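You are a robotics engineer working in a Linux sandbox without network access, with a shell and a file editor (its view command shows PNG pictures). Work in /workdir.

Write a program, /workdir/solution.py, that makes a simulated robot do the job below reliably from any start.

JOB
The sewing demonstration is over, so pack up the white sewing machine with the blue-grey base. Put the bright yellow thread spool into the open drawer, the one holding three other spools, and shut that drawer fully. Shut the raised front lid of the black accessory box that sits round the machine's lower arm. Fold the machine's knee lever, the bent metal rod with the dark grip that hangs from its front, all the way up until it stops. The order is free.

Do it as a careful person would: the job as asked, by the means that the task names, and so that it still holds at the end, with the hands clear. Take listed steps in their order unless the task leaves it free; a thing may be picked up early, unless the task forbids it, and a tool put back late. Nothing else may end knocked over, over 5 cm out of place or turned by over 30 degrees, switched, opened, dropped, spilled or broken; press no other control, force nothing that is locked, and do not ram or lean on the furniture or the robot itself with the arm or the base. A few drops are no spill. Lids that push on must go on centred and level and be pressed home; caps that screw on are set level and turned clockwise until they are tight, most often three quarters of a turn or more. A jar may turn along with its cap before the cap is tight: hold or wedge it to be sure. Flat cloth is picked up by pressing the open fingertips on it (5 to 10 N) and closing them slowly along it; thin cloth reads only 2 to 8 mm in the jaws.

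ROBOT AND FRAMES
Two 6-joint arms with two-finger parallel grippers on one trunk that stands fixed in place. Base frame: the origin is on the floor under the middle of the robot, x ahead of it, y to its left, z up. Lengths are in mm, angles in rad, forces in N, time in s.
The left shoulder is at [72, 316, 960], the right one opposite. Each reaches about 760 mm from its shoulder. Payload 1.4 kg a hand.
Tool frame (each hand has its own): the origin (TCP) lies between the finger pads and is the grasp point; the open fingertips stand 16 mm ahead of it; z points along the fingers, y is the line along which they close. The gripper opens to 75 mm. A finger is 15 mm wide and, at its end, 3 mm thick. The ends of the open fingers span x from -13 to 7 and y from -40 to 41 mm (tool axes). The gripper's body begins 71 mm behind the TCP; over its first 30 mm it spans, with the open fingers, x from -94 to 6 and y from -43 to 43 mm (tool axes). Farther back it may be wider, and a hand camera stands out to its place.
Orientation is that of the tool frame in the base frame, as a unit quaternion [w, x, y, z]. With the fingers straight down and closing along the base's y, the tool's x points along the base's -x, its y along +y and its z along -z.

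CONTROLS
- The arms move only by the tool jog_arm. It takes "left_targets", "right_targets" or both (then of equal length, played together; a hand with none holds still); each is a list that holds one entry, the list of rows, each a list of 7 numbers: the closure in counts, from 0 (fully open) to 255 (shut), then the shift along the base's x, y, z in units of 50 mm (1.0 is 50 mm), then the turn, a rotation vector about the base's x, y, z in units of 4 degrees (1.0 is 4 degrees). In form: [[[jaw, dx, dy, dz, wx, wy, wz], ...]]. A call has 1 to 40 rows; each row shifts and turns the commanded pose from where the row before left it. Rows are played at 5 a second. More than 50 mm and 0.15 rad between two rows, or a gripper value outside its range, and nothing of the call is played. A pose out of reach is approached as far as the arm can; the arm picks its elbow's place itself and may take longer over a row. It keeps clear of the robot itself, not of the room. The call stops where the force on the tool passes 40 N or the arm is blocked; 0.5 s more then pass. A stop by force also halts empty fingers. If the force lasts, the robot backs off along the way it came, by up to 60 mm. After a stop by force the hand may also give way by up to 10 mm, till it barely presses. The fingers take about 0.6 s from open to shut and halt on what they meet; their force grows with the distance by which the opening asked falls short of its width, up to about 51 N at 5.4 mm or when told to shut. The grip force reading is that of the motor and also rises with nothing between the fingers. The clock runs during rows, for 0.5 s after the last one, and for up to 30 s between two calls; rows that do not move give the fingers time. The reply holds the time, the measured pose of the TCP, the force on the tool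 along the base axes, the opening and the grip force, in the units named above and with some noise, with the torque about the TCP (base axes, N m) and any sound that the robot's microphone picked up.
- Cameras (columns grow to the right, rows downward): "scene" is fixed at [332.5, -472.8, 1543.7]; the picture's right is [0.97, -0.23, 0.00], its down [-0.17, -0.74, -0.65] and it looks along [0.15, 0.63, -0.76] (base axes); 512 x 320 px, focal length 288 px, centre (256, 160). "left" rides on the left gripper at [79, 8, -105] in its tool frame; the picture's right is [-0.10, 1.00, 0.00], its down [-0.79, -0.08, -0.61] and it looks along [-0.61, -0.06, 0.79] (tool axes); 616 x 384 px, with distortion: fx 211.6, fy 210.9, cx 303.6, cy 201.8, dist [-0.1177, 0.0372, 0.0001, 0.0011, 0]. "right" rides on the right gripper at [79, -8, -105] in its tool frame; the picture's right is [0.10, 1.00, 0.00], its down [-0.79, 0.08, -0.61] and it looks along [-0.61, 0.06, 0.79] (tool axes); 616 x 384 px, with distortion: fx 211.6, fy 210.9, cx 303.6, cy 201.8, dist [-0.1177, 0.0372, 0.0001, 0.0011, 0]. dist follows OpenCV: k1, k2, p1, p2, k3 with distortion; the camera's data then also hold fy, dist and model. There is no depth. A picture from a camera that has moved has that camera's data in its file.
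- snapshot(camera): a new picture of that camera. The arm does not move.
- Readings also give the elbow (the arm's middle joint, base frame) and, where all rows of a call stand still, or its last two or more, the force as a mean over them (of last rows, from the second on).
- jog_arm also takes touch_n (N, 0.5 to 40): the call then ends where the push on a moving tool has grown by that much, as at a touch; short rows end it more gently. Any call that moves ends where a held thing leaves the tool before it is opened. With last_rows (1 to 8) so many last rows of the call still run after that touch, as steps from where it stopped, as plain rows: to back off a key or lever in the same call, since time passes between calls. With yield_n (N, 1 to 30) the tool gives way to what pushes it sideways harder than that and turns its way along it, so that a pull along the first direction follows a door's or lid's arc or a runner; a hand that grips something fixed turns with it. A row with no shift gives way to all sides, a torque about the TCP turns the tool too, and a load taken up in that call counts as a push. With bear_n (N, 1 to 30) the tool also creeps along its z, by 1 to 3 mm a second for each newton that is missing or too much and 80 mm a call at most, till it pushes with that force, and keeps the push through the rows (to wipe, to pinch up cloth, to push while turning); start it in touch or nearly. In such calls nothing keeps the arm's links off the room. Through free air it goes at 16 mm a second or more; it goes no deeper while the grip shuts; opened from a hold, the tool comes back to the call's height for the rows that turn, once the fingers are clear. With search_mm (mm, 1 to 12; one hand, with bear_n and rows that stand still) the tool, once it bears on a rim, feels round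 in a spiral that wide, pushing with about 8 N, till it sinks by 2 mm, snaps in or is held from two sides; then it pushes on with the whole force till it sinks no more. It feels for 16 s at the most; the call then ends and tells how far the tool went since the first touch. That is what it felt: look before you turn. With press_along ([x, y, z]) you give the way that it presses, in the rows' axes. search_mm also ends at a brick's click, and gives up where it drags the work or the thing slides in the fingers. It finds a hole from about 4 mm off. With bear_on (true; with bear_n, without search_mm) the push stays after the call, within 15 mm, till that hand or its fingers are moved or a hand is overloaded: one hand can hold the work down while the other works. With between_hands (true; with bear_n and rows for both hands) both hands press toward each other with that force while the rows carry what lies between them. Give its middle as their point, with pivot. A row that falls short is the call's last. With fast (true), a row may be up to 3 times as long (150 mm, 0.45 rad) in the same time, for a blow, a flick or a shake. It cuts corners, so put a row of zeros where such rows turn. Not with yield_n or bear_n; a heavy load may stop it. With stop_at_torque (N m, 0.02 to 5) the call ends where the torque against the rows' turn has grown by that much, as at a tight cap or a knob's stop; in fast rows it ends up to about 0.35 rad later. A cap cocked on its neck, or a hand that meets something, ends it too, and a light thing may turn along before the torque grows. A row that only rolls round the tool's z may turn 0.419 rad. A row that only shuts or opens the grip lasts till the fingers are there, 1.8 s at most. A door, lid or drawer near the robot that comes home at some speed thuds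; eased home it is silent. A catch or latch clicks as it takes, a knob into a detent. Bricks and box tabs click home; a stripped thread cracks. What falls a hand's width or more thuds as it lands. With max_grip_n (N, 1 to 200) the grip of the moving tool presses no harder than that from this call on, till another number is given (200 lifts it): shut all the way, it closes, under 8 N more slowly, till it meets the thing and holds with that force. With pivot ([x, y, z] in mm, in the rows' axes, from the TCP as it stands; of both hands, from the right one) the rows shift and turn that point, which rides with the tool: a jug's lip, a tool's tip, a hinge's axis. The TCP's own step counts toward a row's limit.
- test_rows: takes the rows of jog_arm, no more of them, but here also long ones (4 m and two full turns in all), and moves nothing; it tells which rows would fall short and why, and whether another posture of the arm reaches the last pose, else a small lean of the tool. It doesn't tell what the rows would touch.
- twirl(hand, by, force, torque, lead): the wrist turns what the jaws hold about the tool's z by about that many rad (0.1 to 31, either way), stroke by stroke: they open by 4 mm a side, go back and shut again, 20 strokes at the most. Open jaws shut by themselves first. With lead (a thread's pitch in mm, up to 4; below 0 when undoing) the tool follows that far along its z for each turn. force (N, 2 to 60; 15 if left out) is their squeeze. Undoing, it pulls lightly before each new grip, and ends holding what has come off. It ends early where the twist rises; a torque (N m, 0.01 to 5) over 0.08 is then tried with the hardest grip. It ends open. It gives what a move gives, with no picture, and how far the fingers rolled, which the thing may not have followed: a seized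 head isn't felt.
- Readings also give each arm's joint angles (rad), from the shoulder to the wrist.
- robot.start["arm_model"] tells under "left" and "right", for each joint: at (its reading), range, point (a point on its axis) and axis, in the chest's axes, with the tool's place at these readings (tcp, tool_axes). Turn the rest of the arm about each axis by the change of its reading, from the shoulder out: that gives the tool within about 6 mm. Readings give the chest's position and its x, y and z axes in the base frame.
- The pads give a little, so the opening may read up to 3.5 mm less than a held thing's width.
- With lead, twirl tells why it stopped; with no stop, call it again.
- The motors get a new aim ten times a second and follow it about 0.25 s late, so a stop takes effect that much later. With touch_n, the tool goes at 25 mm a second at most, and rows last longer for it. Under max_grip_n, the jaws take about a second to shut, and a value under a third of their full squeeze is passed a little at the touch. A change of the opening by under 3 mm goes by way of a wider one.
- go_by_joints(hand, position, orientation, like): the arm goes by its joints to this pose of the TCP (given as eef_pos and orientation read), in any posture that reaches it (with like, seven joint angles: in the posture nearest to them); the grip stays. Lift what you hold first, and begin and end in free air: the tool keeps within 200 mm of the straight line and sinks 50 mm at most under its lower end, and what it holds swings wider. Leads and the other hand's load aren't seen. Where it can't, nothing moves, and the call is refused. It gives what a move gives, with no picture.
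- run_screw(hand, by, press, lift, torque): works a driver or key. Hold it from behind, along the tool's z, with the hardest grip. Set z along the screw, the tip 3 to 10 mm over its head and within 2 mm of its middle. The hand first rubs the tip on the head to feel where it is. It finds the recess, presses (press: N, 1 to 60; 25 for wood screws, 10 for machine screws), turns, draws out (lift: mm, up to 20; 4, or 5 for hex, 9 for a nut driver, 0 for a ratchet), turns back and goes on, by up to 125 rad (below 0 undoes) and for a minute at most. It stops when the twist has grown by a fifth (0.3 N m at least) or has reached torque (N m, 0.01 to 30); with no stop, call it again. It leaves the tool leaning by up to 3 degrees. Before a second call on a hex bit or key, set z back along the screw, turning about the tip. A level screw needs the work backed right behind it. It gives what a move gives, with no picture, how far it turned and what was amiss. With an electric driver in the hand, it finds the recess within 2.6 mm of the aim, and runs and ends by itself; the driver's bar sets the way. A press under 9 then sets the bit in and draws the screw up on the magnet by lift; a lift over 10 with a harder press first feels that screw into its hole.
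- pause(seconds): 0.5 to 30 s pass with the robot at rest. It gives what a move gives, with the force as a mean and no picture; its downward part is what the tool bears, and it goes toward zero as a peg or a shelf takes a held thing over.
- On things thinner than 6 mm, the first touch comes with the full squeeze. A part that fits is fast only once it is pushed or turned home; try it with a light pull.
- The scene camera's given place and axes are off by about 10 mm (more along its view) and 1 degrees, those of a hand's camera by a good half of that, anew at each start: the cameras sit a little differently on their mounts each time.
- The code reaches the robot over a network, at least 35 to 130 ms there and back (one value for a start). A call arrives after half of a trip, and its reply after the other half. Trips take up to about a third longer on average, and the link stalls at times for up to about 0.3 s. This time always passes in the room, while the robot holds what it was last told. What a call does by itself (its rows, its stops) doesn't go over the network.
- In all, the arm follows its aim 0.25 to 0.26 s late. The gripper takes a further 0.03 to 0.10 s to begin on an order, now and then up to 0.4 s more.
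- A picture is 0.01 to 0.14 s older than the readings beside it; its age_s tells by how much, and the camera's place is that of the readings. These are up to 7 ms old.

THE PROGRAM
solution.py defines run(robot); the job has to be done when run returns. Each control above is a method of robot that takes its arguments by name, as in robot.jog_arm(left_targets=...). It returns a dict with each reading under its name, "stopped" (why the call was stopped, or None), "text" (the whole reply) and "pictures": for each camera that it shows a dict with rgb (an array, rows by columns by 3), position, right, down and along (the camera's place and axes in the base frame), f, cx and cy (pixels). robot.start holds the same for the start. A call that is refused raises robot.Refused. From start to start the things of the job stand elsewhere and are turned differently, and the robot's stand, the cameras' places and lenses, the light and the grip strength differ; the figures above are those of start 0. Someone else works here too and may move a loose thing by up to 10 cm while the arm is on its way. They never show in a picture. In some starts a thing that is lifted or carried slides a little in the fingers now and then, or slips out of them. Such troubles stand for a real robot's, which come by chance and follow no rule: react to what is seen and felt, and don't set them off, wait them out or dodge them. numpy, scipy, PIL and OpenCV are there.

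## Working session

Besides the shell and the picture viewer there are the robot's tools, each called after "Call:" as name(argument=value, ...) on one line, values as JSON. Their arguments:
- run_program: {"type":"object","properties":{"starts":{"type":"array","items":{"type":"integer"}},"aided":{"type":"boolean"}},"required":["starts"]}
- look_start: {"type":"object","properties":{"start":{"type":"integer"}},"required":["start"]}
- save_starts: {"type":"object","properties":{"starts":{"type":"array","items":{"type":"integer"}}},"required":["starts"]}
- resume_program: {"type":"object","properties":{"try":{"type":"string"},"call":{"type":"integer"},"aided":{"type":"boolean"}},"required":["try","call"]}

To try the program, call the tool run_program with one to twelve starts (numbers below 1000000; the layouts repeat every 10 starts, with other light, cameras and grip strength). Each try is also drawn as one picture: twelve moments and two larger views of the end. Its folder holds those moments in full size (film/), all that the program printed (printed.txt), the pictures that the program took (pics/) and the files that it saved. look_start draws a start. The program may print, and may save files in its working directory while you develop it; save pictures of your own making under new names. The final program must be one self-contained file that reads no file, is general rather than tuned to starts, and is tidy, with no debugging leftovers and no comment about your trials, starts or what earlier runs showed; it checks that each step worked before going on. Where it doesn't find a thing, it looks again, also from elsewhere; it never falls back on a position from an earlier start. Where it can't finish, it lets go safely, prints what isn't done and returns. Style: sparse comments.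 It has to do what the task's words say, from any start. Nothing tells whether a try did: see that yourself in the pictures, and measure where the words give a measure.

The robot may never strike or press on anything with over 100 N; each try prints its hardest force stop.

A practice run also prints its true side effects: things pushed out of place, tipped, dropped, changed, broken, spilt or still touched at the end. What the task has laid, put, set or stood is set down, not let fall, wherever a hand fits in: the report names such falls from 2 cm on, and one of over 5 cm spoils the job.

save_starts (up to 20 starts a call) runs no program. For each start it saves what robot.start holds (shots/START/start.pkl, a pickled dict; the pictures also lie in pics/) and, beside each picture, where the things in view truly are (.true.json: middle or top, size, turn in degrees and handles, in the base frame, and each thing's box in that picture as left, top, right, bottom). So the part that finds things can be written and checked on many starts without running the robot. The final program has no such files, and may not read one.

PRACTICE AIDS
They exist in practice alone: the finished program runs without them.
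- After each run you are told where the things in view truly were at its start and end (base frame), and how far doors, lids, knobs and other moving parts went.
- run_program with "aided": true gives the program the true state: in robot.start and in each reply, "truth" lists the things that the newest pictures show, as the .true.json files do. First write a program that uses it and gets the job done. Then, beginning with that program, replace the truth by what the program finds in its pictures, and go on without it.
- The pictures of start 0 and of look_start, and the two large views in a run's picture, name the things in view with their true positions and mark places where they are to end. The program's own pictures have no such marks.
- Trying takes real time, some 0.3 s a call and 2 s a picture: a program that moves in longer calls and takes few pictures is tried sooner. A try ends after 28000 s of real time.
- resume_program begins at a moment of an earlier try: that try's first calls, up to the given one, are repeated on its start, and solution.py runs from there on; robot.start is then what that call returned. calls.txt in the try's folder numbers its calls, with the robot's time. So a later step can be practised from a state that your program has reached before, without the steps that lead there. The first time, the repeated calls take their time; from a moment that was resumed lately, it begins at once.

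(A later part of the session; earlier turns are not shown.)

View /workdir/v/a.png

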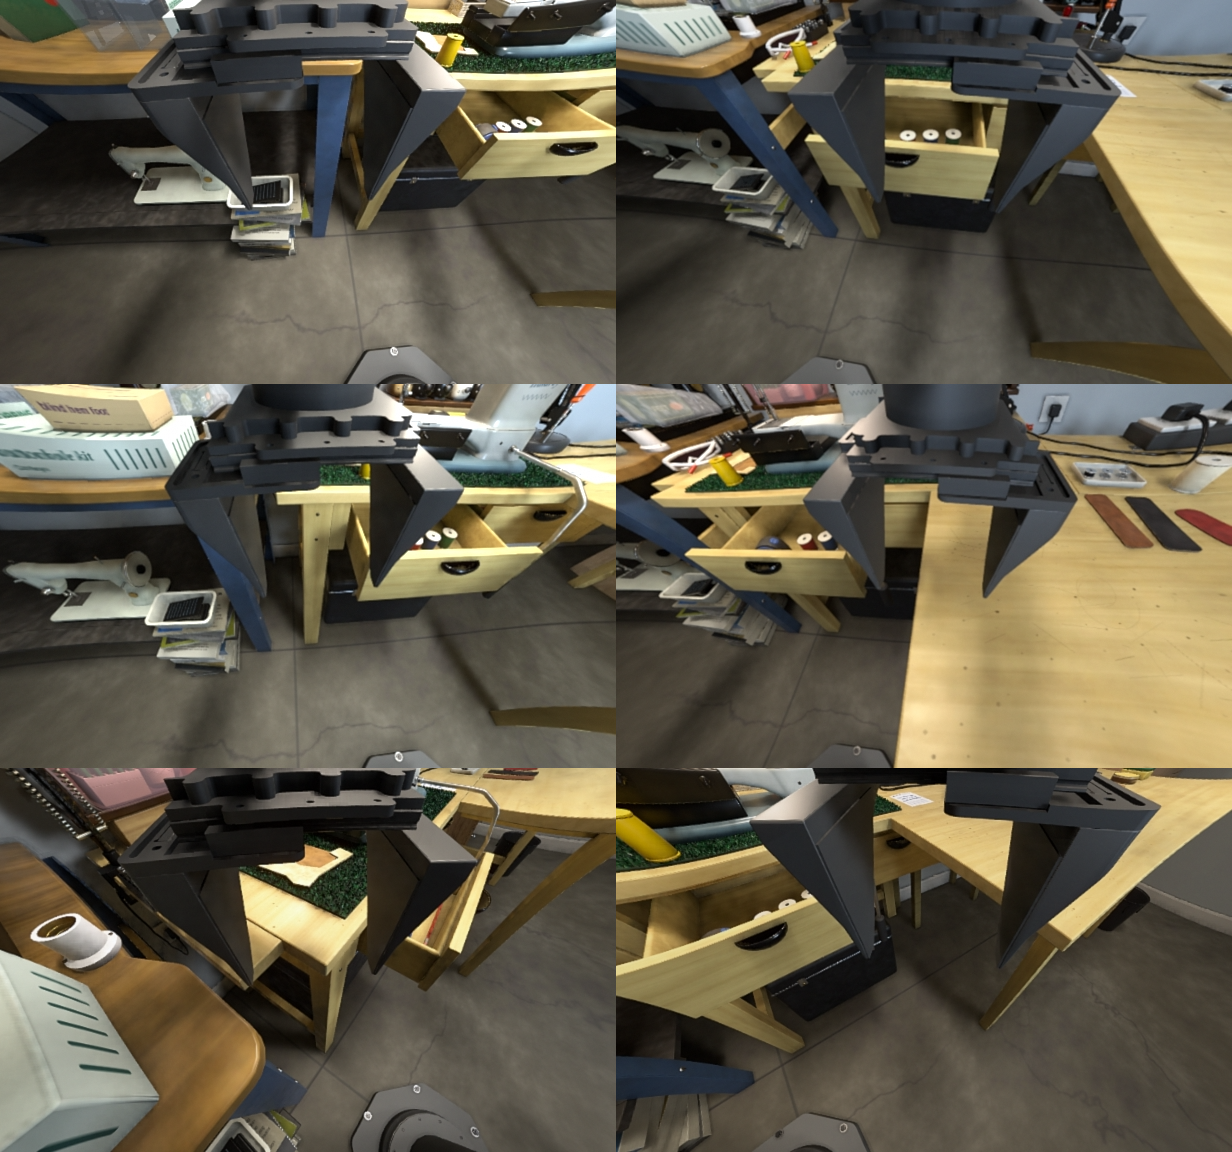

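View /workdir/v/b.png

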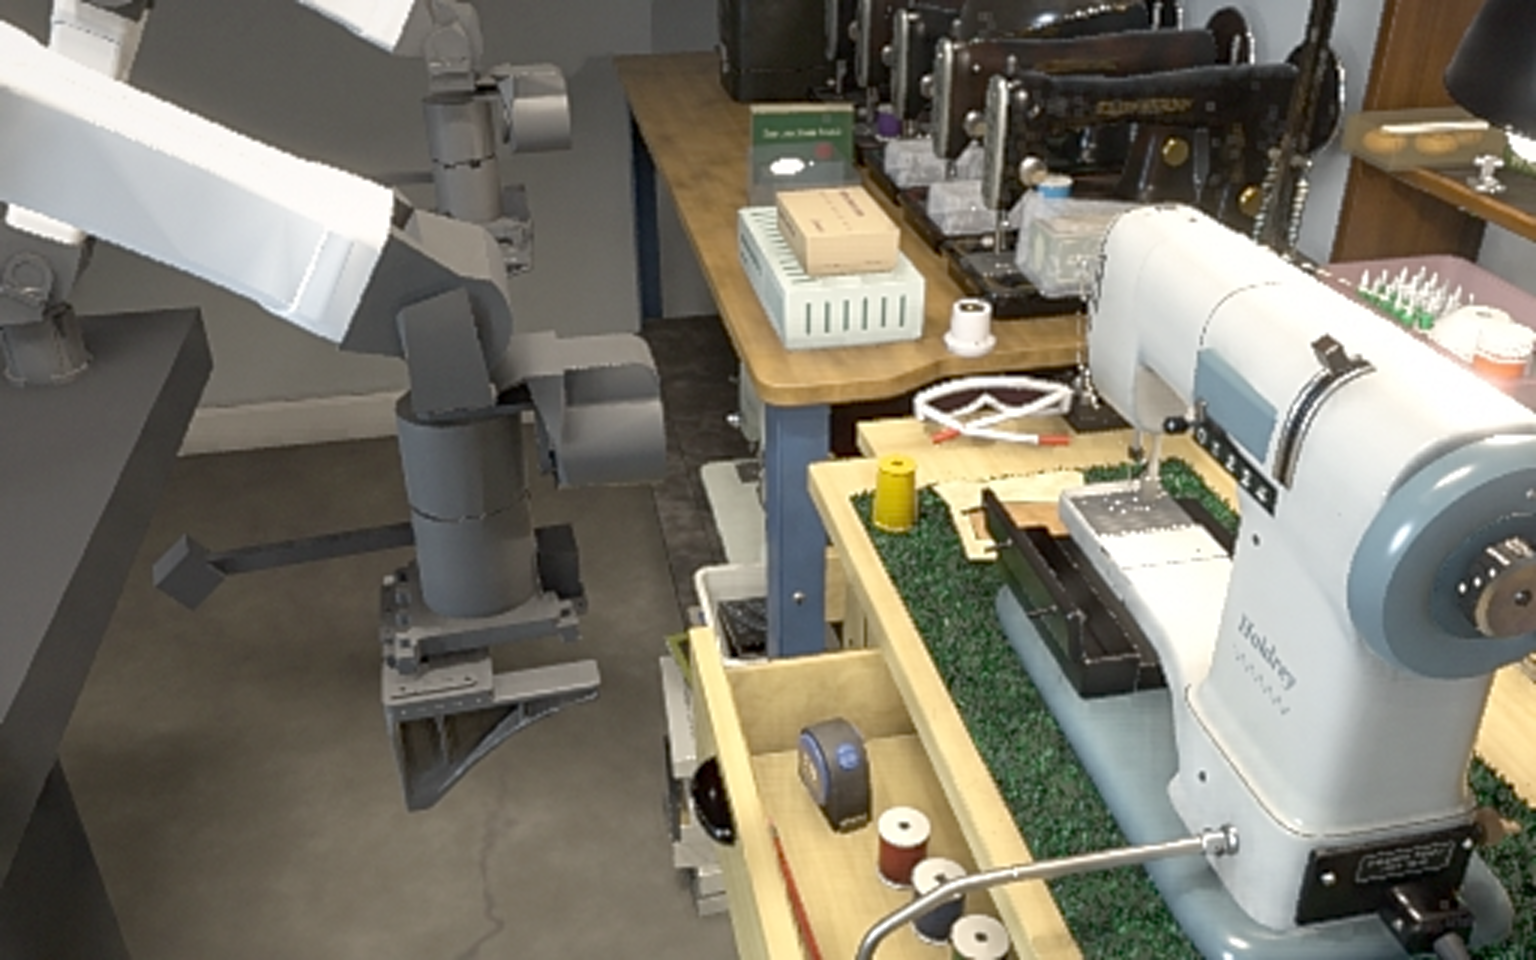

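```bash
cd /workdir; mkdir -p dev; cat > dev/kin.py <<'E'
import numpy as np
from scipy.spatial.transform import Rotation as Rot
JOINTS=[0,1,3,4,5,6]
def rotm(v):
    a=np.linalg.norm(v)
    if a<1e-12: return np.eye(3)
    x,y,z=np.asarray(v)/a
    K=np.array([[0,-z,y],[z,0,-x],[-y,x,0]])
    return np.eye(3)+np.sin(a)*K+(1-np.cos(a))*K@K
def rotv(R): return Rot.from_matrix(R).as_rotvec()
def qmat(q): return Rot.from_quat([q[1],q[2],q[3],q[0]]).as_matrix()
def tool(yaw,pitch,roll=0):
    "yaw heading, pitch = forward lean from straight down (deg)"
    D=np.diag([-1.,1,-1])
    return rotm([0,0,np.radians(yaw)])@rotm([0,-np.radians(pitch),0])@D@rotm([0,0,np.radians(roll)])
class Kin:
    def __init__(s,m,chest):
        s.at=np.array(m['at'])[JOINTS]; s.rng=np.array(m['range'])[JOINTS]
        s.pt=np.array(m['point'])[JOINTS]+chest; s.ax=np.array(m['axis'])[JOINTS]
        s.ax/=np.linalg.norm(s.ax,axis=1)[:,None]
        s.tcp=np.array(m['tcp'])+chest; s.R=Rot.from_matrix(np.array(m['tool_axes']).T).as_matrix()
    def fk(s,q):
        R=np.eye(3); t=np.zeros(3); P=[];A=[]
        for p,a,d in zip(s.pt,s.ax,q-s.at):
            P.append(R@p+t);A.append(R@a)
            r=rotm(a*d); t=t+R@(p-r@p); R=R@r
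        return R@s.tcp+t,R@s.R,np.array(P),np.array(A)
    def ik(s,p,R,q=None,n=60,margin=0.03):
        q=s.at.copy() if q is None else q.copy()
        for i in range(n):
            p0,R0,P,A=s.fk(q)
            e=np.r_[p-p0,200*rotv(R@R0.T)]
            if np.linalg.norm(e)<0.05: break
            J=np.vstack([np.cross(A,p0-P).T,200*A.T])
            d=J.T@np.linalg.solve(J@J.T+25*np.eye(6),e)
            q=np.clip(q+d*min(1,0.3/max(1e-9,abs(d).max())),s.rng[:,0]+margin,s.rng[:,1]-margin)
        return q,np.linalg.norm(e)
E
cat > dev/t1.py <<'E'
import pickle,numpy as np,sys
sys.path.insert(0,'dev')
from kin import *
np.set_printoptions(precision=3,suppress=True,linewidth=150)
s=pickle.load(open('shots/1/start.pkl','rb'))
K={h:Kin(s['arm_model'][h],np.array(s['chest position'])) for h in('left','right')}
for i in (0,3,4,6):
    t=pickle.load(open(f'shots/{i}/start.pkl','rb'))
    for h in K:
        p,R,P,A=K[h].fk(np.array(t[h+'_joint angles'])[JOINTS])
        print(h,p-t[h+'_eef_pos'],np.degrees(rotv(R@qmat(t[h+'_orientation']).T)))
for h in K:
    p,R,P,A=K[h].fk(np.array([0,0,np.pi/2,np.pi/2,np.pi/2,0])); print(p,R,P,A,sep='\n')
for sp in [(436,347),(743,10),(699,173),(489,297),(556,130),(753,12),(743,-54),(689,122)]:
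  for h,y in(('left',300),('right',-300)):
    yaw=np.degrees(np.arctan2(sp[1]-y,sp[0]-60))
    for roll in(0,90,115):
      ok=[pi for pi in range(0,100,5) if min(K[h].ik(np.array([*sp,845.]),tool(yaw+dy,pi,roll))[1] for dy in(0,))<1]
      print(sp,h,round(yaw),roll,ok[:1],ok[-1:],end=' | ')
    print()
E
python3 dev/t1.py
```

```text
left [-0.169  0.131  0.012] [-0.042 -0.033 -0.057]
right [-0.198 -0.434  0.122] [ 0.043  0.133 -0.004]
left [-0.236 -0.074  0.534] [ 0.058  0.01  -0.002]
right [-0.228  0.059  0.106] [-0.072  0.075 -0.005]
left [-0.331  0.371  0.277] [0.067 0.033 0.114]
right [-0.013  0.092  0.504] [-0.071 -0.041 -0.12 ]
left [-0.142  0.017 -0.07 ] [ 0.003 -0.041  0.054]
right [-0.024  0.063  0.403] [ 0.043 -0.038 -0.12 ]
[ 280.843  299.877 1043.89 ]
[[-1.  0. -0.]
 [ 0.  1. -0.]
 [ 0. -0. -1.]]
[[  59.8    299.9    919.3  ]
 [  79.8    299.902  960.2  ]
 [  79.807  299.909 1224.236]
 [ 324.805  299.925 1284.125]
 [ 364.374  299.928 1210.184]
 [ 324.869  299.96  1174.82 ]]
[[ 0.  0. -1.]
 [-0.  1.  0.]
 [-0.  1.  0.]
 [-0.  1. -0.]
 [ 1.  0. -0.]
 [ 0.  0.  1.]]
[ 280.8   -300.061 1043.954]
[[-1.  0.  0.]
 [ 0.  1. -0.]
 [-0. -0. -1.]]
[[  59.8   -300.1    919.3  ]
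 [  79.8   -300.105  960.2  ]
 [  79.798 -300.023 1224.193]
 [ 324.832 -300.092 1284.185]
 [ 364.284 -300.098 1210.212]
 [ 324.809 -300.102 1174.885]]
[[ 0.  0.  1.]
 [ 0.  1.  0.]
 [ 0.  1. -0.]
 [ 0.  1. -0.]
 [-1.  0. -0.]
 [ 0. -0. -1.]]
(436, 347) left 7 0 [0] [75] | (436, 347) left 7 90 [0] [70] | (436, 347) left 7 115 [0] [65] | 
(436, 347) right 60 0 [75] [95] | (436, 347) right 60 90 [65] [95] | (436, 347) right 60 115 [60] [95] | 
(743, 10) left -23 0 [70] [95] | (743, 10) left -23 90 [60] [95] | (743, 10) left -23 115 [55] [95] | 
(743, 10) right 24 0 [75] [95] | (743, 10) right 24 90 [65] [95] | (743, 10) right 24 115 [60] [90] | 
(699, 173) left -11 0 [45] [95] | (699, 173) left -11 90 [35] [95] | (699, 173) left -11 115 [30] [95] | 
(699, 173) right 37 0 [] [] | (699, 173) right 37 90 [] [] | (699, 173) right 37 115 [] [] | 
(489, 297) left 0 0 [0] [80] | (489, 297) left 0 90 [0] [70] | (489, 297) left 0 115 [0] [70] | 
(489, 297) right 54 0 [65] [95] | (489, 297) right 54 90 [60] [95] | (489, 297) right 54 115 [55] [95] | 
(556, 130) left -19 0 [15] [85] | (556, 130) left -19 90 [5] [80] | (556, 130) left -19 115 [0] [80] | 
(556, 130) right 41 0 [45] [95] | (556, 130) right 41 90 [35] [95] | (556, 130) right 41 115 [30] [95] | 
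(753, 12) left -23 0 [75] [95] | (753, 12) left -23 90 [65] [95] | (753, 12) left -23 115 [60] [90] | 
(753, 12) right 24 0 [80] [95] | (753, 12) right 24 90 [70] [90] | (753, 12) right 24 115 [65] [85] | 
(743, -54) left -27 0 [85] [95] | (743, -54) left -27 90 [] [] | (743, -54) left -27 115 [] [] | 
(743, -54) right 20 0 [65] [95] | (743, -54) right 20 90 [55] [95] | (743, -54) right 20 115 [50] [95] | 
(689, 122) left -16 0 [45] [95] | (689, 122) left -16 90 [35] [95] | (689, 122) left -16 115 [30] [95] | 
(689, 122) right 34 0 [75] [95] | (689, 122) right 34 90 [70] [90] | (689, 122) right 34 115 [65] [90] | 
```

```bash
cd /workdir; cat > dev/survey_body.py <<'E'

import pickle
np.set_printoptions(precision=2,suppress=True,linewidth=150)
def run(robot):
    st=robot.start
    K={h:Kin(st['arm_model'][h],np.array(st['chest position'])) for h in('left','right')}
    cmd={h:(np.array(st[h+'_eef_pos']),qmat(st[h+'_orientation'])) for h in K}
    Q={h:K[h].at.copy() for h in K}
    log=[st]
    def go(h,p,R,jaw=0):
        q1,e=K[h].ik(np.array(p,float),R,Q[h])
        if e>1: print('unreach',h,p,e); return
        q0=Q[h]; n=int(max(abs(q1-q0).max()/0.07,np.linalg.norm(p-cmd[h][0])/30,np.linalg.norm(rotv(R@cmd[h][1].T))/0.1))+2
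        rows=[];pp,RR=cmd[h]
        for i in range(1,n+1):
            a,B,_,_=K[h].fk(q0+(q1-q0)*i/n)
            rows.append([jaw,*((a-pp)/50),*(np.degrees(rotv(B@RR.T))/4)]);pp,RR=a,B
        rows+=[[jaw,0,0,0,0,0,0]]*2
        r=robot.jog_arm(**{h+'_targets':[[[float(x) for x in w] for w in rows]]})
        cmd[h]=(pp,RR);Q[h]=q1
        print(h,p,'err',np.array(r[h+'_eef_pos'])-pp,np.degrees(rotv(qmat(r[h+'_orientation'])@RR.T)),'dq',np.degrees(np.array(r[h+'_joint angles'])[JOINTS]-q1),r[h+'_wrist_force'],r['stopped'],list(r['pictures']))
        if len(log)==1: print(r['text'],r.keys())
        log.append(r)
        return r
    print(robot.test_rows(right_targets=[[[0,4,0,0,0,0,0],[0,4,0,0,0,0,0]]]))
    for p,o in [((400,-250,1050),(20,20)),((480,-150,1100),(30,30)),((450,-50,1150),(20,35)),((560,-60,1000),(10,20)),((560,30,930),(0,15)),((560,-230,1000),(30,15)),((400,-100,950),(20,40)),((450,-120,980),(10,60)),((430,-300,950),(50,40)),((380,-120,820),(10,40)),((380,-120,950),(10,20)),((300,-350,1000),(0,0))]:
        go('right',np.array(p),tool(*o))
    for p,o in [((400,280,1050),(-20,20)),((480,200,1120),(-20,30)),((450,50,1150),(-15,35)),((560,120,1000),(-10,20)),((570,60,900),(0,15)),((620,250,1020),(-40,30)),((400,100,950),(-20,40)),((480,120,980),(-10,60)),((430,280,950),(-40,40)),((380,120,820),(-20,40)),((400,0,780),(-40,50)),((380,120,950),(-10,20))]:
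        go('left',np.array(p),tool(*o))
    r=robot.snapshot(camera='left'); print(r['text'],r.keys())
    pickle.dump(log,open('log.pkl','wb'))
E
cat dev/kin.py dev/survey_body.py > solution.py
```

```text
(no output)
```

Call:
run_program(starts=[2], aided=true)

```text
start 2: the program ran to its end; ended at 54 s after 17 calls; force stops 0; side effects: none; picture: runs/002_start2/film.png
truly, at the start (base frame, mm): thread spool middle [699.0, 173.0, 833.0], turned 154.0 degrees; notions drawer top [670.0, 31.0, 634.0], turned -90.0 degrees; notions drawer middle [666.0, 31.0, 665.0], slid to 150.0 (shut 0.0, open 270.0); accessory box front lid middle [727.0, 51.0, 875.0], turned to 100.0 degrees (shut 0.0, open 100.0); folding knee lever arm middle [701.0, -172.0, 851.0], turned to -0.0 degrees (shut 0.0, open 80.0); knee lever middle [556.0, -172.0, 657.0], turned to -0.0 degrees (shut 0.0, open 12.0); leather strap middle [580.0, -565.0, 801.0], turned -86.0 degrees; repair ticket middle [734.0, -385.0, 801.0], its own corners [[682.0, -353.0, 800.0], [687.0, -423.0, 800.0], [787.0, -416.0, 800.0], [782.0, -346.0, 800.0]], 100% lying open; tape measure middle [620.0, 120.0, 667.0], turned -80.0 degrees; leather strap middle [575.0, -625.0, 801.0], turned -95.0 degrees; leather offcut middle [795.0, 215.0, 812.0], turned -90.0 degrees; pencil middle [570.0, 20.0, 638.0], turned -87.0 degrees; leather patch middle [796.0, 213.0, 809.0], turned -90.0 degrees; full bobbin middle [754.0, 91.0, 835.0], turned -90.0 degrees; full bobbin middle [710.0, -578.0, 809.0], turned -90.0 degrees; button thread spool middle [670.0, -64.0, 656.0], turned -90.0 degrees
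truly, at the end (base frame, mm): thread spool middle [699.0, 173.0, 833.0], turned 154.0 degrees; notions drawer top [670.0, 31.0, 634.0], turned -90.0 degrees; notions drawer middle [666.0, 31.0, 665.0], slid to 150.0 (shut 0.0, open 270.0); accessory box front lid middle [727.0, 51.0, 875.0], turned to 100.0 degrees (shut 0.0, open 100.0); folding knee lever arm middle [701.0, -172.0, 851.0], turned to -0.0 degrees (shut 0.0, open 80.0); tape measure middle [620.0, 120.0, 667.0], turned -80.0 degrees; pencil middle [570.0, 20.0, 638.0], turned -87.0 degrees; full bobbin middle [754.0, 91.0, 835.0], turned -90.0 degrees; full bobbin middle [754.0, 41.0, 836.0], turned -90.0 degrees; leather strap middle [580.0, -565.0, 801.0], turned -86.0 degrees; button thread spool middle [650.0, 40.0, 656.0], turned -90.0 degrees; stitch width slider middle [754.0, -59.0, 1033.0], slid to 0.0 (shut 0.0, open 62.0); button thread spool middle [660.0, -12.0, 656.0], turned -90.0 degrees; leather strap middle [575.0, -625.0, 801.0], turned -95.0 degrees; needle bar middle [810.0, 88.0, 953.0], slid to 0.1 (shut -2.0, open 28.0); knee lever middle [556.0, -172.0, 657.0], turned to -0.0 degrees (shut 0.0, open 12.0)
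truly, parts that move: notions drawer slides from 0 (shut) to 270 (open) mm: 150 at the start, 150 to 150 on the way, 150 at the end; accessory box front lid turns from 0 (shut) to 100 (open) degrees: 100 at the start, 100 to 100 on the way, 100 at the end; folding knee lever arm turns from 0 (shut) to 80 (open) degrees: -0 at the start, -0 to -0 on the way, -0 at the end; knee lever turns from 0 (shut) to 12 (open) degrees: -0 at the start, -0 to -0 on the way, -0 at the end; stitch length lever turns from 0 (shut) to 56 (open) degrees: 0 at the start, 0 to 0 on the way, 0 at the end; stitch width slider slides from 0 (shut) to 62 (open) mm: 0 at the start, 0 to 0 on the way, 0 at the end; clutch knob turns from 0 (shut) to 60 (open) degrees: 0 at the start, 0 to 0 on the way, 0 at the end; hand wheel turns from 0 (shut) to 360 (open) degrees: 0 at the start, 0 to 0 on the way, 0 at the end
ist_torque', 'right_gripper_width', 'right_grip_force', 'right_joint angles', 'right_elbow', "right joints allow a turn about the tool's z of", 'chest position', 'chest axes', 'truth', 'pictures'])
right [ 480 -150 1100] err [-0.28 -2.29  1.73] [-0.26 -0.18 -0.2 ] dq [-0.11  0.03 -0.51  0.51  0.35 -0.09] [-4.2, -2.6, -3.2] None []
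unreach right [ 450  -50 1150] 28.810303030373497
unreach right [ 560  -60 1000] 38.166983186912496
unreach right [560  30 930] 76.76640441892924
unreach right [ 560 -230 1000] 36.29268207608557
right [ 400 -100  950] err [ 0.61 -0.71 -2.06] [-0.4   0.74  0.26] dq [-0.35  0.59 -0.56  0.67 -0.52 -0.38] [3.3, 1.4, 0.8] None []
right [ 450 -120  980] err [-1.1  3.2 -2.7] [-0.25  0.87  0.63] dq [ 0.34  0.62 -0.71  1.   -0.44  0.02] [2.3, 1.5, -0.2] None []
right [ 430 -300  950] err [-0.5  0.8  0.3] [-0.3  -0.25 -0.17] dq [ 0.24 -0.42  0.52 -0.49  0.38  0.36] [-3.1, 1.7, -1.5] None []
right [ 380 -120  820] err [1.7 0.7 1.8] [ 0.35 -0.11  0.13] dq [-0.33 -0.17 -0.22  0.07 -0.49 -0.16] [0.0, -1.1, 0.3] None []
right [ 380 -120  950] err [-0.7  0.5 -4.5] [-0.29  0.33  0.08] dq [ 0.11  0.51  0.34 -0.36 -0.01  0.01] [-1.2, -0.5, -2.8] None []
right [ 300 -350 1000] err [-0.1   1.18 -3.6 ] [-0.23  0.46  0.23] dq [ 0.37  0.3   0.5  -0.43  0.3   0.31] [0.5, 0.4, -0.9] None []
left [ 400  280 1050] err [ 2.3  0.4 -6.5] [0.38 0.78 0.75] dq [ 0.1   0.91  0.35 -0.47  0.66  0.72] [-0.5, 0.4, -1.6] None []
unreach left [ 480  200 1120] 8.724114391952181
unreach left [ 450   50 1150] 51.02634963549303
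unreach left [ 560  120 1000] 24.6583613758724
unreach left [570  60 900] 31.12649862165435
unreach left [ 620  250 1020] 37.60900378573352
left [400 100 950] err [ 0.1  0.7 -1.5] [ 0.35  0.64 -0.51] dq [-0.24  0.52 -0.54  0.66 -0.42 -0.51] [3.2, -0.8, 1.7] None []
left [480 120 980] err [-0.7 -1.2  5.5] [-0.42 -0.1  -0.31] dq [-0.02 -0.55 -0.56  0.87 -0.44  0.21] [0.1, -0.1, 1.9] None []
left [430 280 950] err [-2.9  0.2 -6.2] [0.35 1.16 0.54] dq [ 0.22  0.32  0.56 -0.1   0.7   0.36] [0.0, -1.2, -2.2] None []
left [380 120 820] err [ 0.  -0.7  2.9] [-0.08 -0.28 -0.12] dq [ 0.12 -0.52 -0.08  0.39  0.03 -0.12] [0.7, 0.4, 1.5] None []
left [400   0 780] err [-1.39  2.89 -0.42] [0.34 0.12 0.66] dq [-0.01 -0.32  0.48  0.24  0.49  0.31] [-2.0, 2.8, 1.8] None []
left [380 120 950] err [-3.39 -0.91 -5.37] [ 0.4   0.89 -0.43] dq [ 0.28  0.39  0.52 -0.06 -0.19 -0.05] [-0.7, 0.3, -3.3] None []
taken dict_keys(['stopped', 'text', 'taken', 'truth', 'pictures'])
```

```bash
cd /workdir; ls -R runs | head -60; head -30 runs/002_start2/printed.txt | cut -c1-900; cat runs/002_start2/calls.txt | cut -c1-200
```

```text
runs:
002_start2

runs/002_start2:
calls.txt
film
film.png
log.pkl
pics
printed.txt
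solution.py

runs/002_start2/film:
00_0s.png
01_6s.png
02_11s.png
03_11s.png
04_18s.png
05_27s.png
06_33s.png
07_39s.png
08_46s.png
09_46s.png
10_54s.png
11_54s.png

runs/002_start2/pics:
000_left.json
000_left.png
000_right.json
000_right.png
000_scene.json
000_scene.png
025_left.json
025_left.png
{'stopped': None, 'text': 'right hand would fall short: row 1, 2 (row 1: joint 4 at its end (1 is at the shoulder); short by 75.0 mm and 0.0 rad; no clear posture reaches the last pose from here)', 'right hand would fall short': 'row 1, 2 (row 1: joint 4 at its end (1 is at the shoulder); short by 75.0 mm and 0.0 rad; no clear posture reaches the last pose from here)', 'truth': [{'name': 'thread spool', 'centre': [699.0, 173.0, 833.0], 'size': [35.0, 35.0, 50.0], 'yaw': 154.0, 'tilt': 0, 'foot_top_z': [808.0, 858.0]}, {'name': 'notions drawer', 'top': [670.0, 31.0, 634.0], 'size': [280.0, 220.0], 'yaw': -90.0}, {'name': 'notions drawer', 'centre': [666.0, 31.0, 665.0], 'handles': [[504.0, 31.0, 733.0]], 'moves': 'slides', 'axis': [-1.0, 0.0, 0.0], 'now': 150.0, 'shut_open': [0.0, 270.0]}, {'name': 'accessory box front lid', 'centre': [727.0, 51.0, 875.0], 'handles': [[726.0, 130.0, 883.0
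right [ 400 -250 1050] err [ 0.2 -0.1 -4.8] [-0.42  0.66 -0.42] dq [ 0.21  0.53  0.36 -0.19  0.43  0.36] [0.1, -0.2, -0.8] None []
t: 2.4
left_eef_pos: [394.3, 302.3, 889.0]
left_orientation: [-0.005, 0.0, 1.0, 0.001]
left_wrist_force: [0.8, -0.4, -1.2]
left_mean force: [0.13, 0.38, 0.17]
left_wrist_torque: [-0.01, 0.0, -0.05]
left_gripper_width: 75.0
left_grip_force: 0.2
left_joint angles: [-0.005, 0.463, 0.0, 1.618, 1.072, 1.573, -0.003]
left_elbow: [195.2, 301.2, 1194.4]
right_eef_pos: [400.2, -250.1, 1045.2]
right_orientation: [0.165, -0.168, 0.972, 0.027]
right_wrist_force: [0.1, -0.2, -0.8]
right_mean force: [-0.22, 0.05, -1.78]
right_wrist_torque: [-0.03, -0.05, 0.0]
right_gripper_width: 75.3
right_grip_force: 0.2
right_joint angles: [0.14, 0.166, 0.0, 1.379, 1.267, 1.506, -0.194]
right_elbow: [124.4, -292.0, 1218.7]
right joints allow a turn about the tool's z of: [2.269, -1.92]
chest position: [0.1, -0.0, 960.2]
chest axes: [[1.0, 0.0, 0.0], [0.0, 1.0, 0.0], [0.0, 0.0, 1.0]] dict_keys(['stopped', 'text', 't', 'left_eef_pos', 'left_orientation', 'left_wrist_force', 'left_mean force', 'left_wrist_torque', 'left_gripper_width', 'left_grip_force', 'left_joint angles', 'left_elbow', 'right_eef_pos', 'right_orientation', 'right_wrist_force', 'right_mean force', 'right_wrist_torque', 'right_gripper_width', 'right_grip_force', 'right_joint angles', 'right_elbow', "right joints allow a turn about the tool's z of", 'chest position', 'chest axes', 'truth', 'pictures'])
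right [ 480 -150 1100] err [-0.28 -2.29  1.73] [-0.26 -0.18 -0.2 ] dq [-0.11  0.03 -0.51  0.51  0.35 -0.09] [-4.2, -2.6, -3.2] None []
unreach right [ 450  -50 1150] 28.810303030373497
unreach right [ 560  -60 1000] 38.166983186912496
unreach right [560  30 930] 76.76640441892924
unreach right [ 560 -230 1000] 36.29268207608557
right [ 400 -100  950] err [ 0.61 -0.71 -2.06] [-0.4   0.74  0.26] dq [-0.35  0.59 -0.56  0.67 -0.52 -0.38] [3.3, 1.4, 0.8] None []
1 0.1 s test_rows
2 2.4 s jog_arm
3 5.8 s jog_arm
4 11.0 s jog_arm
5 13.5 s jog_arm
6 17.9 s jog_arm
7 22.7 s jog_arm
8 26.8 s jog_arm
9 30.2 s jog_arm
10 32.5 s jog_arm
11 36.3 s jog_arm
12 38.9 s jog_arm
13 42.5 s jog_arm
14 46.0 s jog_arm
15 48.4 s jog_arm
16 53.7 s jog_arm
17 53.8 s snapshot
```

View /workdir/runs/002_start2/film.png

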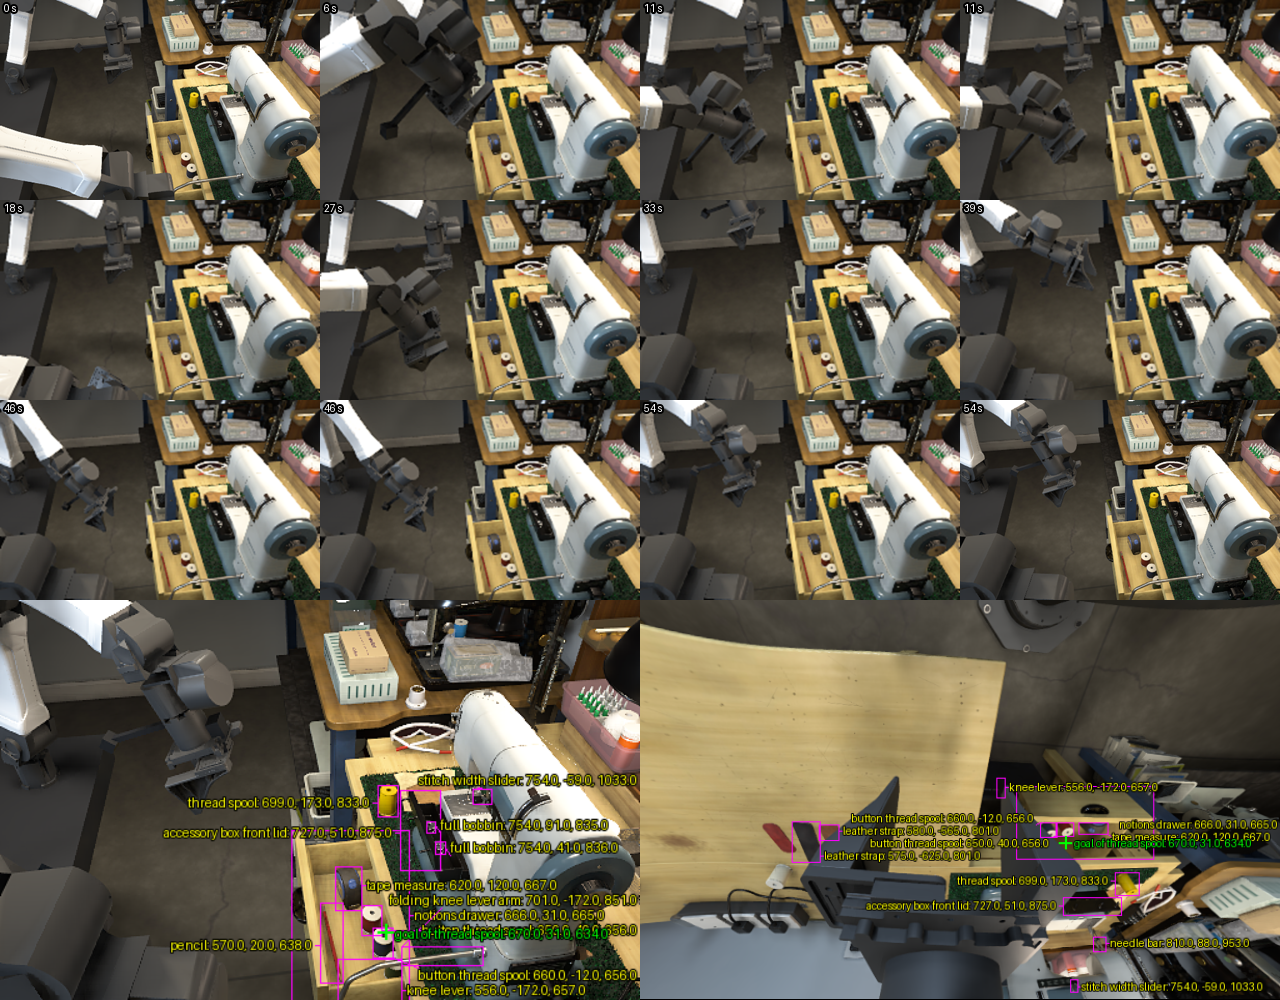

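```bash
cd /workdir; cat > dev/survey_body.py <<'E'

import pickle
np.set_printoptions(precision=2,suppress=True,linewidth=150)
def run(robot):
    st=robot.start
    K={h:Kin(st['arm_model'][h],np.array(st['chest position'])) for h in('left','right')}
    cmd={h:(np.array(st[h+'_eef_pos']),qmat(st[h+'_orientation'])) for h in K}
    Q={h:K[h].at.copy() for h in K}
    log=[]
    d=[t for t in st['truth'] if t['name']=='notions drawer' and 'axis' in t][0]
    yaw=np.arctan2(-d['axis'][1],-d['axis'][0]); B0=rotm([0,0,yaw]); o=np.array(d['centre'])*[1,1,0]+B0@[4,0,0]
    def go(h,p,R,jaw=0):
        q1,e=K[h].ik(np.array(p,float),R,Q[h])
        q0=Q[h]; n=int(max(abs(q1-q0).max()/0.07,np.linalg.norm(p-cmd[h][0])/30,np.linalg.norm(rotv(R@cmd[h][1].T))/0.1))+2
        rows=[];pp,RR=cmd[h]
        for i in range(1,n+1):
            a,B,_,_=K[h].fk(q0+(q1-q0)*i/n)
            rows.append([jaw,*((a-pp)/50),*(np.degrees(rotv(B@RR.T))/4)]);pp,RR=a,B
        rows+=[[jaw,0,0,0,0,0,0]]*2
        r=robot.jog_arm(**{h+'_targets':[[[float(x) for x in w] for w in rows]]})
        cmd[h]=(pp,RR);Q[h]=q1
        s=robot.snapshot(camera=h)
        log.append((h,r,s))
        return r
    def view(h,w,dy,pitch):
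        p=o+B0@np.array(w,float)
        y=np.degrees(np.arctan2(p[1]-K[h].pt[0][1],p[0]-60))+dy
        for pi in range(pitch,100,5):
            if K[h].ik(p,tool(y,pi),Q[h])[1]<1: 
                print(len(log),h,w,y,pi); return go(h,p,tool(y,pi))
        print('unreach',w)
    for a in [((-270,-280,1050),10,30),((-190,-180,1100),10,40),((-200,-80,1150),-10,45),((-110,-90,1000),-10,40),((-110,0,930),-20,30),((-110,-260,1000),20,45),((-270,-130,950),-10,55),((-160,-150,980),-10,70),((-200,-330,950),50,50),((-290,-150,950),-10,40),((-290,-130,840),-15,50),((-290,-150,950),-10,30)]:
        view('right',*a)
    go('right',np.array((300,-350,1000)),tool(0,0))
    go('left',np.array(st['left_eef_pos'])*[1,1,0]+[0,0,1060],tool(0,10))
    for a in [((-270,250,1060),-10,35),((-190,170,1120),0,45),((-200,20,1150),10,45),((-110,90,1000),0,40),((-100,30,900),10,30),((-50,220,1020),-30,50),((-270,70,950),10,55),((-130,90,980),0,70),((-200,250,980),-40,50),((-290,90,950),-10,30),((-290,90,820),0,50),((-270,0,780),0,60),((-290,90,950),0,20)]:
        view('left',*a)
    log.append(('scene',None,robot.snapshot(camera='scene')))
    pickle.dump((st,o,yaw,log),open('log.pkl','wb'))
E
cat dev/kin.py dev/survey_body.py > solution.py
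```

```text
(no output)
```

Call:
run_program(starts=[2,4], aided=true)

```text
start 2: the program ran to its end; ended at 89 s after 55 calls; force stops 0; side effects: none; picture: runs/003_start2/film.png
truly, at the start (base frame, mm): thread spool middle [699.0, 173.0, 833.0], turned 154.0 degrees; notions drawer top [670.0, 31.0, 634.0], turned -90.0 degrees; notions drawer middle [666.0, 31.0, 665.0], slid to 150.0 (shut 0.0, open 270.0); accessory box front lid middle [727.0, 51.0, 875.0], turned to 100.0 degrees (shut 0.0, open 100.0); folding knee lever arm middle [701.0, -172.0, 851.0], turned to -0.0 degrees (shut 0.0, open 80.0); knee lever middle [556.0, -172.0, 657.0], turned to -0.0 degrees (shut 0.0, open 12.0); leather strap middle [580.0, -565.0, 801.0], turned -86.0 degrees; repair ticket middle [734.0, -385.0, 801.0], its own corners [[682.0, -353.0, 800.0], [687.0, -423.0, 800.0], [787.0, -416.0, 800.0], [782.0, -346.0, 800.0]], 100% lying open; tape measure middle [620.0, 120.0, 667.0], turned -80.0 degrees; leather strap middle [575.0, -625.0, 801.0], turned -95.0 degrees; leather offcut middle [795.0, 215.0, 812.0], turned -90.0 degrees; pencil middle [570.0, 20.0, 638.0], turned -87.0 degrees; leather patch middle [796.0, 213.0, 809.0], turned -90.0 degrees; full bobbin middle [754.0, 91.0, 835.0], turned -90.0 degrees; full bobbin middle [710.0, -578.0, 809.0], turned -90.0 degrees; button thread spool middle [670.0, -64.0, 656.0], turned -90.0 degrees
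truly, at the end (base frame, mm): thread spool middle [699.0, 173.0, 833.0], turned 154.0 degrees; notions drawer top [670.0, 31.0, 634.0], turned -90.0 degrees; notions drawer middle [666.0, 31.0, 665.0], slid to 150.0 (shut 0.0, open 270.0); accessory box front lid middle [727.0, 51.0, 875.0], turned to 100.0 degrees (shut 0.0, open 100.0); folding knee lever arm middle [701.0, -172.0, 851.0], turned to -0.0 degrees (shut 0.0, open 80.0); tape measure middle [620.0, 120.0, 667.0], turned -80.0 degrees; pencil middle [570.0, 20.0, 638.0], turned -87.0 degrees; full bobbin middle [754.0, 91.0, 835.0], turned -90.0 degrees; full bobbin middle [754.0, 41.0, 836.0], turned -90.0 degrees; leather strap middle [580.0, -565.0, 801.0], turned -86.0 degrees; button thread spool middle [650.0, 40.0, 656.0], turned -90.0 degrees; stitch width slider middle [754.0, -59.0, 1033.0], slid to 0.0 (shut 0.0, open 62.0); button thread spool middle [660.0, -12.0, 656.0], turned -90.0 degrees; needle bar middle [810.0, 88.0, 953.0], slid to 0.1 (shut -2.0, open 28.0); leather strap middle [575.0, -625.0, 801.0], turned -95.0 degrees; knee lever middle [556.0, -172.0, 657.0], turned to -0.0 degrees (shut 0.0, open 12.0)
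truly, parts that move: notions drawer slides from 0 (shut) to 270 (open) mm: 150 at the start, 150 to 150 on the way, 150 at the end; accessory box front lid turns from 0 (shut) to 100 (open) degrees: 100 at the start, 100 to 100 on the way, 100 at the end; folding knee lever arm turns from 0 (shut) to 80 (open) degrees: -0 at the start, -0 to -0 on the way, -0 at the end; knee lever turns from 0 (shut) to 12 (open) degrees: -0 at the start, -0 to -0 on the way, -0 at the end; stitch length lever turns from 0 (shut) to 56 (open) degrees: 0 at the start, 0 to 0 on the way, 0 at the end; stitch width slider slides from 0 (shut) to 62 (open) mm: 0 at the start, 0 to 0 on the way, 0 at the end; clutch knob turns from 0 (shut) to 60 (open) degrees: 0 at the start, 0 to 0 on the way, 0 at the end; hand wheel turns from 0 (shut) to 360 (open) degrees: 0 at the start, 0 to 0 on the way, 0 at the end
0 right (-270, -280, 1050) 18.530765609948133 30
1 right (-190, -180, 1100) 29.774719268717508 40
2 right (-200, -80, 1150) 21.47476491875531 45
3 right (-110, -90, 1000) 15.734066714912938 40
4 right (-110, 0, 930) 13.50455917485612 40
5 right (-110, -260, 1000) 28.081968134581167 45
6 right (-270, -130, 950) 20.59058044006321 55
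7 right (-160, -150, 980) 11.911087337672324 70
8 right (-200, -330, 950) 50.139745526582956 50
9 right (-290, -150, 950) 19.493585629733275 40
10 right (-290, -130, 840) 17.133956971535625 50
11 right (-290, -150, 950) 19.493585629733275 30
14 left (-270, 250, 1060) -13.198496279657695 35
15 left (-190, 170, 1120) -13.263328743406326 45
16 left (-200, 20, 1150) -21.27102448114045 45
17 left (-110, 90, 1000) -19.69736739065557 40
18 left (-100, 30, 900) -15.109077962826778 30
19 left (-50, 220, 1020) -35.000644597558434 50
20 left (-270, 70, 950) -20.340187558130445 55
21 left (-130, 90, 980) -20.451323783509263 70
22 left (-200, 250, 980) -42.65327202841221 50
23 left (-290, 90, 950) -39.221558215860085 30
24 left (-290, 90, 820) -29.22155821586009 50
25 left (-270, 0, 780) -38.350215916764775 60
26 left (-290, 90, 950) -29.22155821586009 20

start 4: the program ran to its end; ended at 97 s after 55 calls; force stops 0; side effects: none; picture: runs/003_start4/film.png
truly, at the start (base frame, mm): thread spool middle [556.0, 130.0, 833.0], turned 55.0 degrees; notions drawer top [593.0, 71.0, 634.0], turned -45.0 degrees; notions drawer middle [590.0, 68.0, 665.0], slid to 150.0 (shut 0.0, open 270.0); accessory box front lid middle [619.0, 126.0, 875.0], turned to 100.0 degrees (shut 0.0, open 100.0); folding knee lever arm middle [758.0, -51.0, 851.0], turned to -0.0 degrees (shut 0.0, open 80.0); safety glasses middle [460.0, 423.0, 818.0], turned -142.0 degrees; leather offcut middle [552.0, 290.0, 812.0], turned -45.0 degrees; lamp holder middle [387.0, 518.0, 850.0], turned -45.0 degrees; blind stitch box lid middle [233.0, 523.0, 917.0], turned -45.0 degrees; leather patch middle [554.0, 289.0, 809.0], turned -45.0 degrees; buttonhole kit box lid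 middle [209.0, 544.0, 864.0], turned -45.0 degrees; socket holder middle [538.0, 518.0, 812.0], turned -45.0 degrees; wrench socket middle [541.0, 550.0, 824.0], turned -45.0 degrees; tape measure middle [495.0, 99.0, 667.0], turned -35.0 degrees; presser foot middle [659.0, 219.0, 918.0], slid to -0.0 (shut 0.0, open 12.0); wrench socket middle [553.0, 562.0, 824.0], turned -45.0 degrees
truly, at the end (base frame, mm): thread spool middle [556.0, 130.0, 833.0], turned 55.0 degrees; notions drawer top [593.0, 71.0, 634.0], turned -45.0 degrees; notions drawer middle [590.0, 68.0, 665.0], slid to 150.0 (shut 0.0, open 270.0); accessory box front lid middle [619.0, 126.0, 875.0], turned to 100.0 degrees (shut 0.0, open 100.0); folding knee lever arm middle [758.0, -51.0, 851.0], turned to -0.0 degrees (shut 0.0, open 80.0); tape measure middle [495.0, 99.0, 667.0], turned -35.0 degrees; pencil middle [530.0, -7.0, 638.0], turned -42.0 degrees; button thread spool middle [573.0, 64.0, 656.0], turned -45.0 degrees; button thread spool middle [617.0, 34.0, 656.0], turned -45.0 degrees; stitch width slider middle [717.0, 67.0, 1033.0], slid to 0.0 (shut 0.0, open 62.0); needle bar middle [652.0, 211.0, 953.0], slid to 0.1 (shut -2.0, open 28.0); leather offcut middle [552.0, 290.0, 812.0], turned -45.0 degrees; bobbin cover lid middle [688.0, 175.0, 889.0], turned to -0.0 degrees (shut 0.0, open 110.0); presser foot middle [659.0, 219.0, 918.0], slid to -0.0 (shut 0.0, open 12.0); leather patch middle [554.0, 289.0, 809.0], turned -45.0 degrees; knee lever middle [656.0, -153.0, 657.0], turned to -0.0 degrees (shut 0.0, open 12.0)
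truly, parts that move: notions drawer slides from 0 (shut) to 270 (open) mm: 150 at the start, 150 to 150 on the way, 150 at the end; accessory box front lid turns from 0 (shut) to 100 (open) degrees: 100 at the start, 100 to 100 on the way, 100 at the end; folding knee lever arm turns from 0 (shut) to 80 (open) degrees: -0 at the start, -0 to -0 on the way, -0 at the end; presser foot slides from 0 (shut) to 12 (open) mm: -0 at the start, -0 to -0 on the way, -0 at the end; stitch length lever turns from 0 (shut) to 56 (open) degrees: 0 at the start, 0 to 0 on the way, 0 at the end; stitch width slider slides from 0 (shut) to 62 (open) mm: 0 at the start, 0 to 0 on the way, 0 at the end; hand wheel turns from 0 (shut) to 360 (open) degrees: 0 at the start, 0 to 0 on the way, 0 at the end; bobbin cover lid turns from 0 (shut) to 110 (open) degrees: -0 at the start, -0 to -0 on the way, -0 at the end
0 right (-270, -280, 1050) 8.081979986677688 40
1 right (-190, -180, 1100) 21.733414164005573 45
2 right (-200, -80, 1150) 11.097676136303562 45
3 right (-110, -90, 1000) 13.859078921983684 40
4 right (-110, 0, 930) 12.781234282240789 30
5 right (-110, -260, 1000) 29.69918884962619 55
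6 right (-270, -130, 950) 1.4646505558649192 55
7 right (-160, -150, 980) 6.087249618450603 70
8 right (-200, -330, 950) 49.63883710238482 60
9 right (-290, -150, 950) -2.164528208259866 40
10 right (-290, -130, 840) -5.0210967842575 50
11 right (-290, -150, 950) -2.164528208259866 30
14 left (-270, 250, 1060) -65.83592483028636 35
15 left (-190, 170, 1120) -41.165799337923836 45
16 left (-200, 20, 1150) -33.37506178430668 50
17 left (-110, 90, 1000) -31.866675643628835 40
18 left (-100, 30, 900) -22.294499890194693 30
19 left (-50, 220, 1020) -47.67659840458604 50
20 left (-270, 70, 950) -41.72519745046826 55
21 left (-130, 90, 980) -34.3106898238189 70
22 left (-200, 250, 980) -82.0827722522613 50
23 left (-290, 90, 950) -64.52188509655899 30
24 left (-290, 90, 820) -54.52188509655899 50
25 left (-270, 0, 780) -50.85801974045357 60
26 left (-290, 90, 950) -54.52188509655899 20
```

```bash
cd /workdir; python3 -c "
import pickle,cv2,numpy as np
st,o,yaw,log=pickle.load(open('runs/003_start2/log.pkl','rb'))
ims=[]
for i in (1,3,4,7,8,10,15,18,19,21,22,25):
    h,r,s=log[i]
    im=s['pictures'][h]['rgb'][::-1,::-1,::-1].copy()
    cv2.putText(im,str(i),(5,20),0,0.7,(0,255,255),2); ims.append(im)
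cv2.imwrite('v/a.png',np.vstack([np.hstack(ims[i*3:i*3+3]) for i in range(4)]))
"
```

```text
(no output)
```

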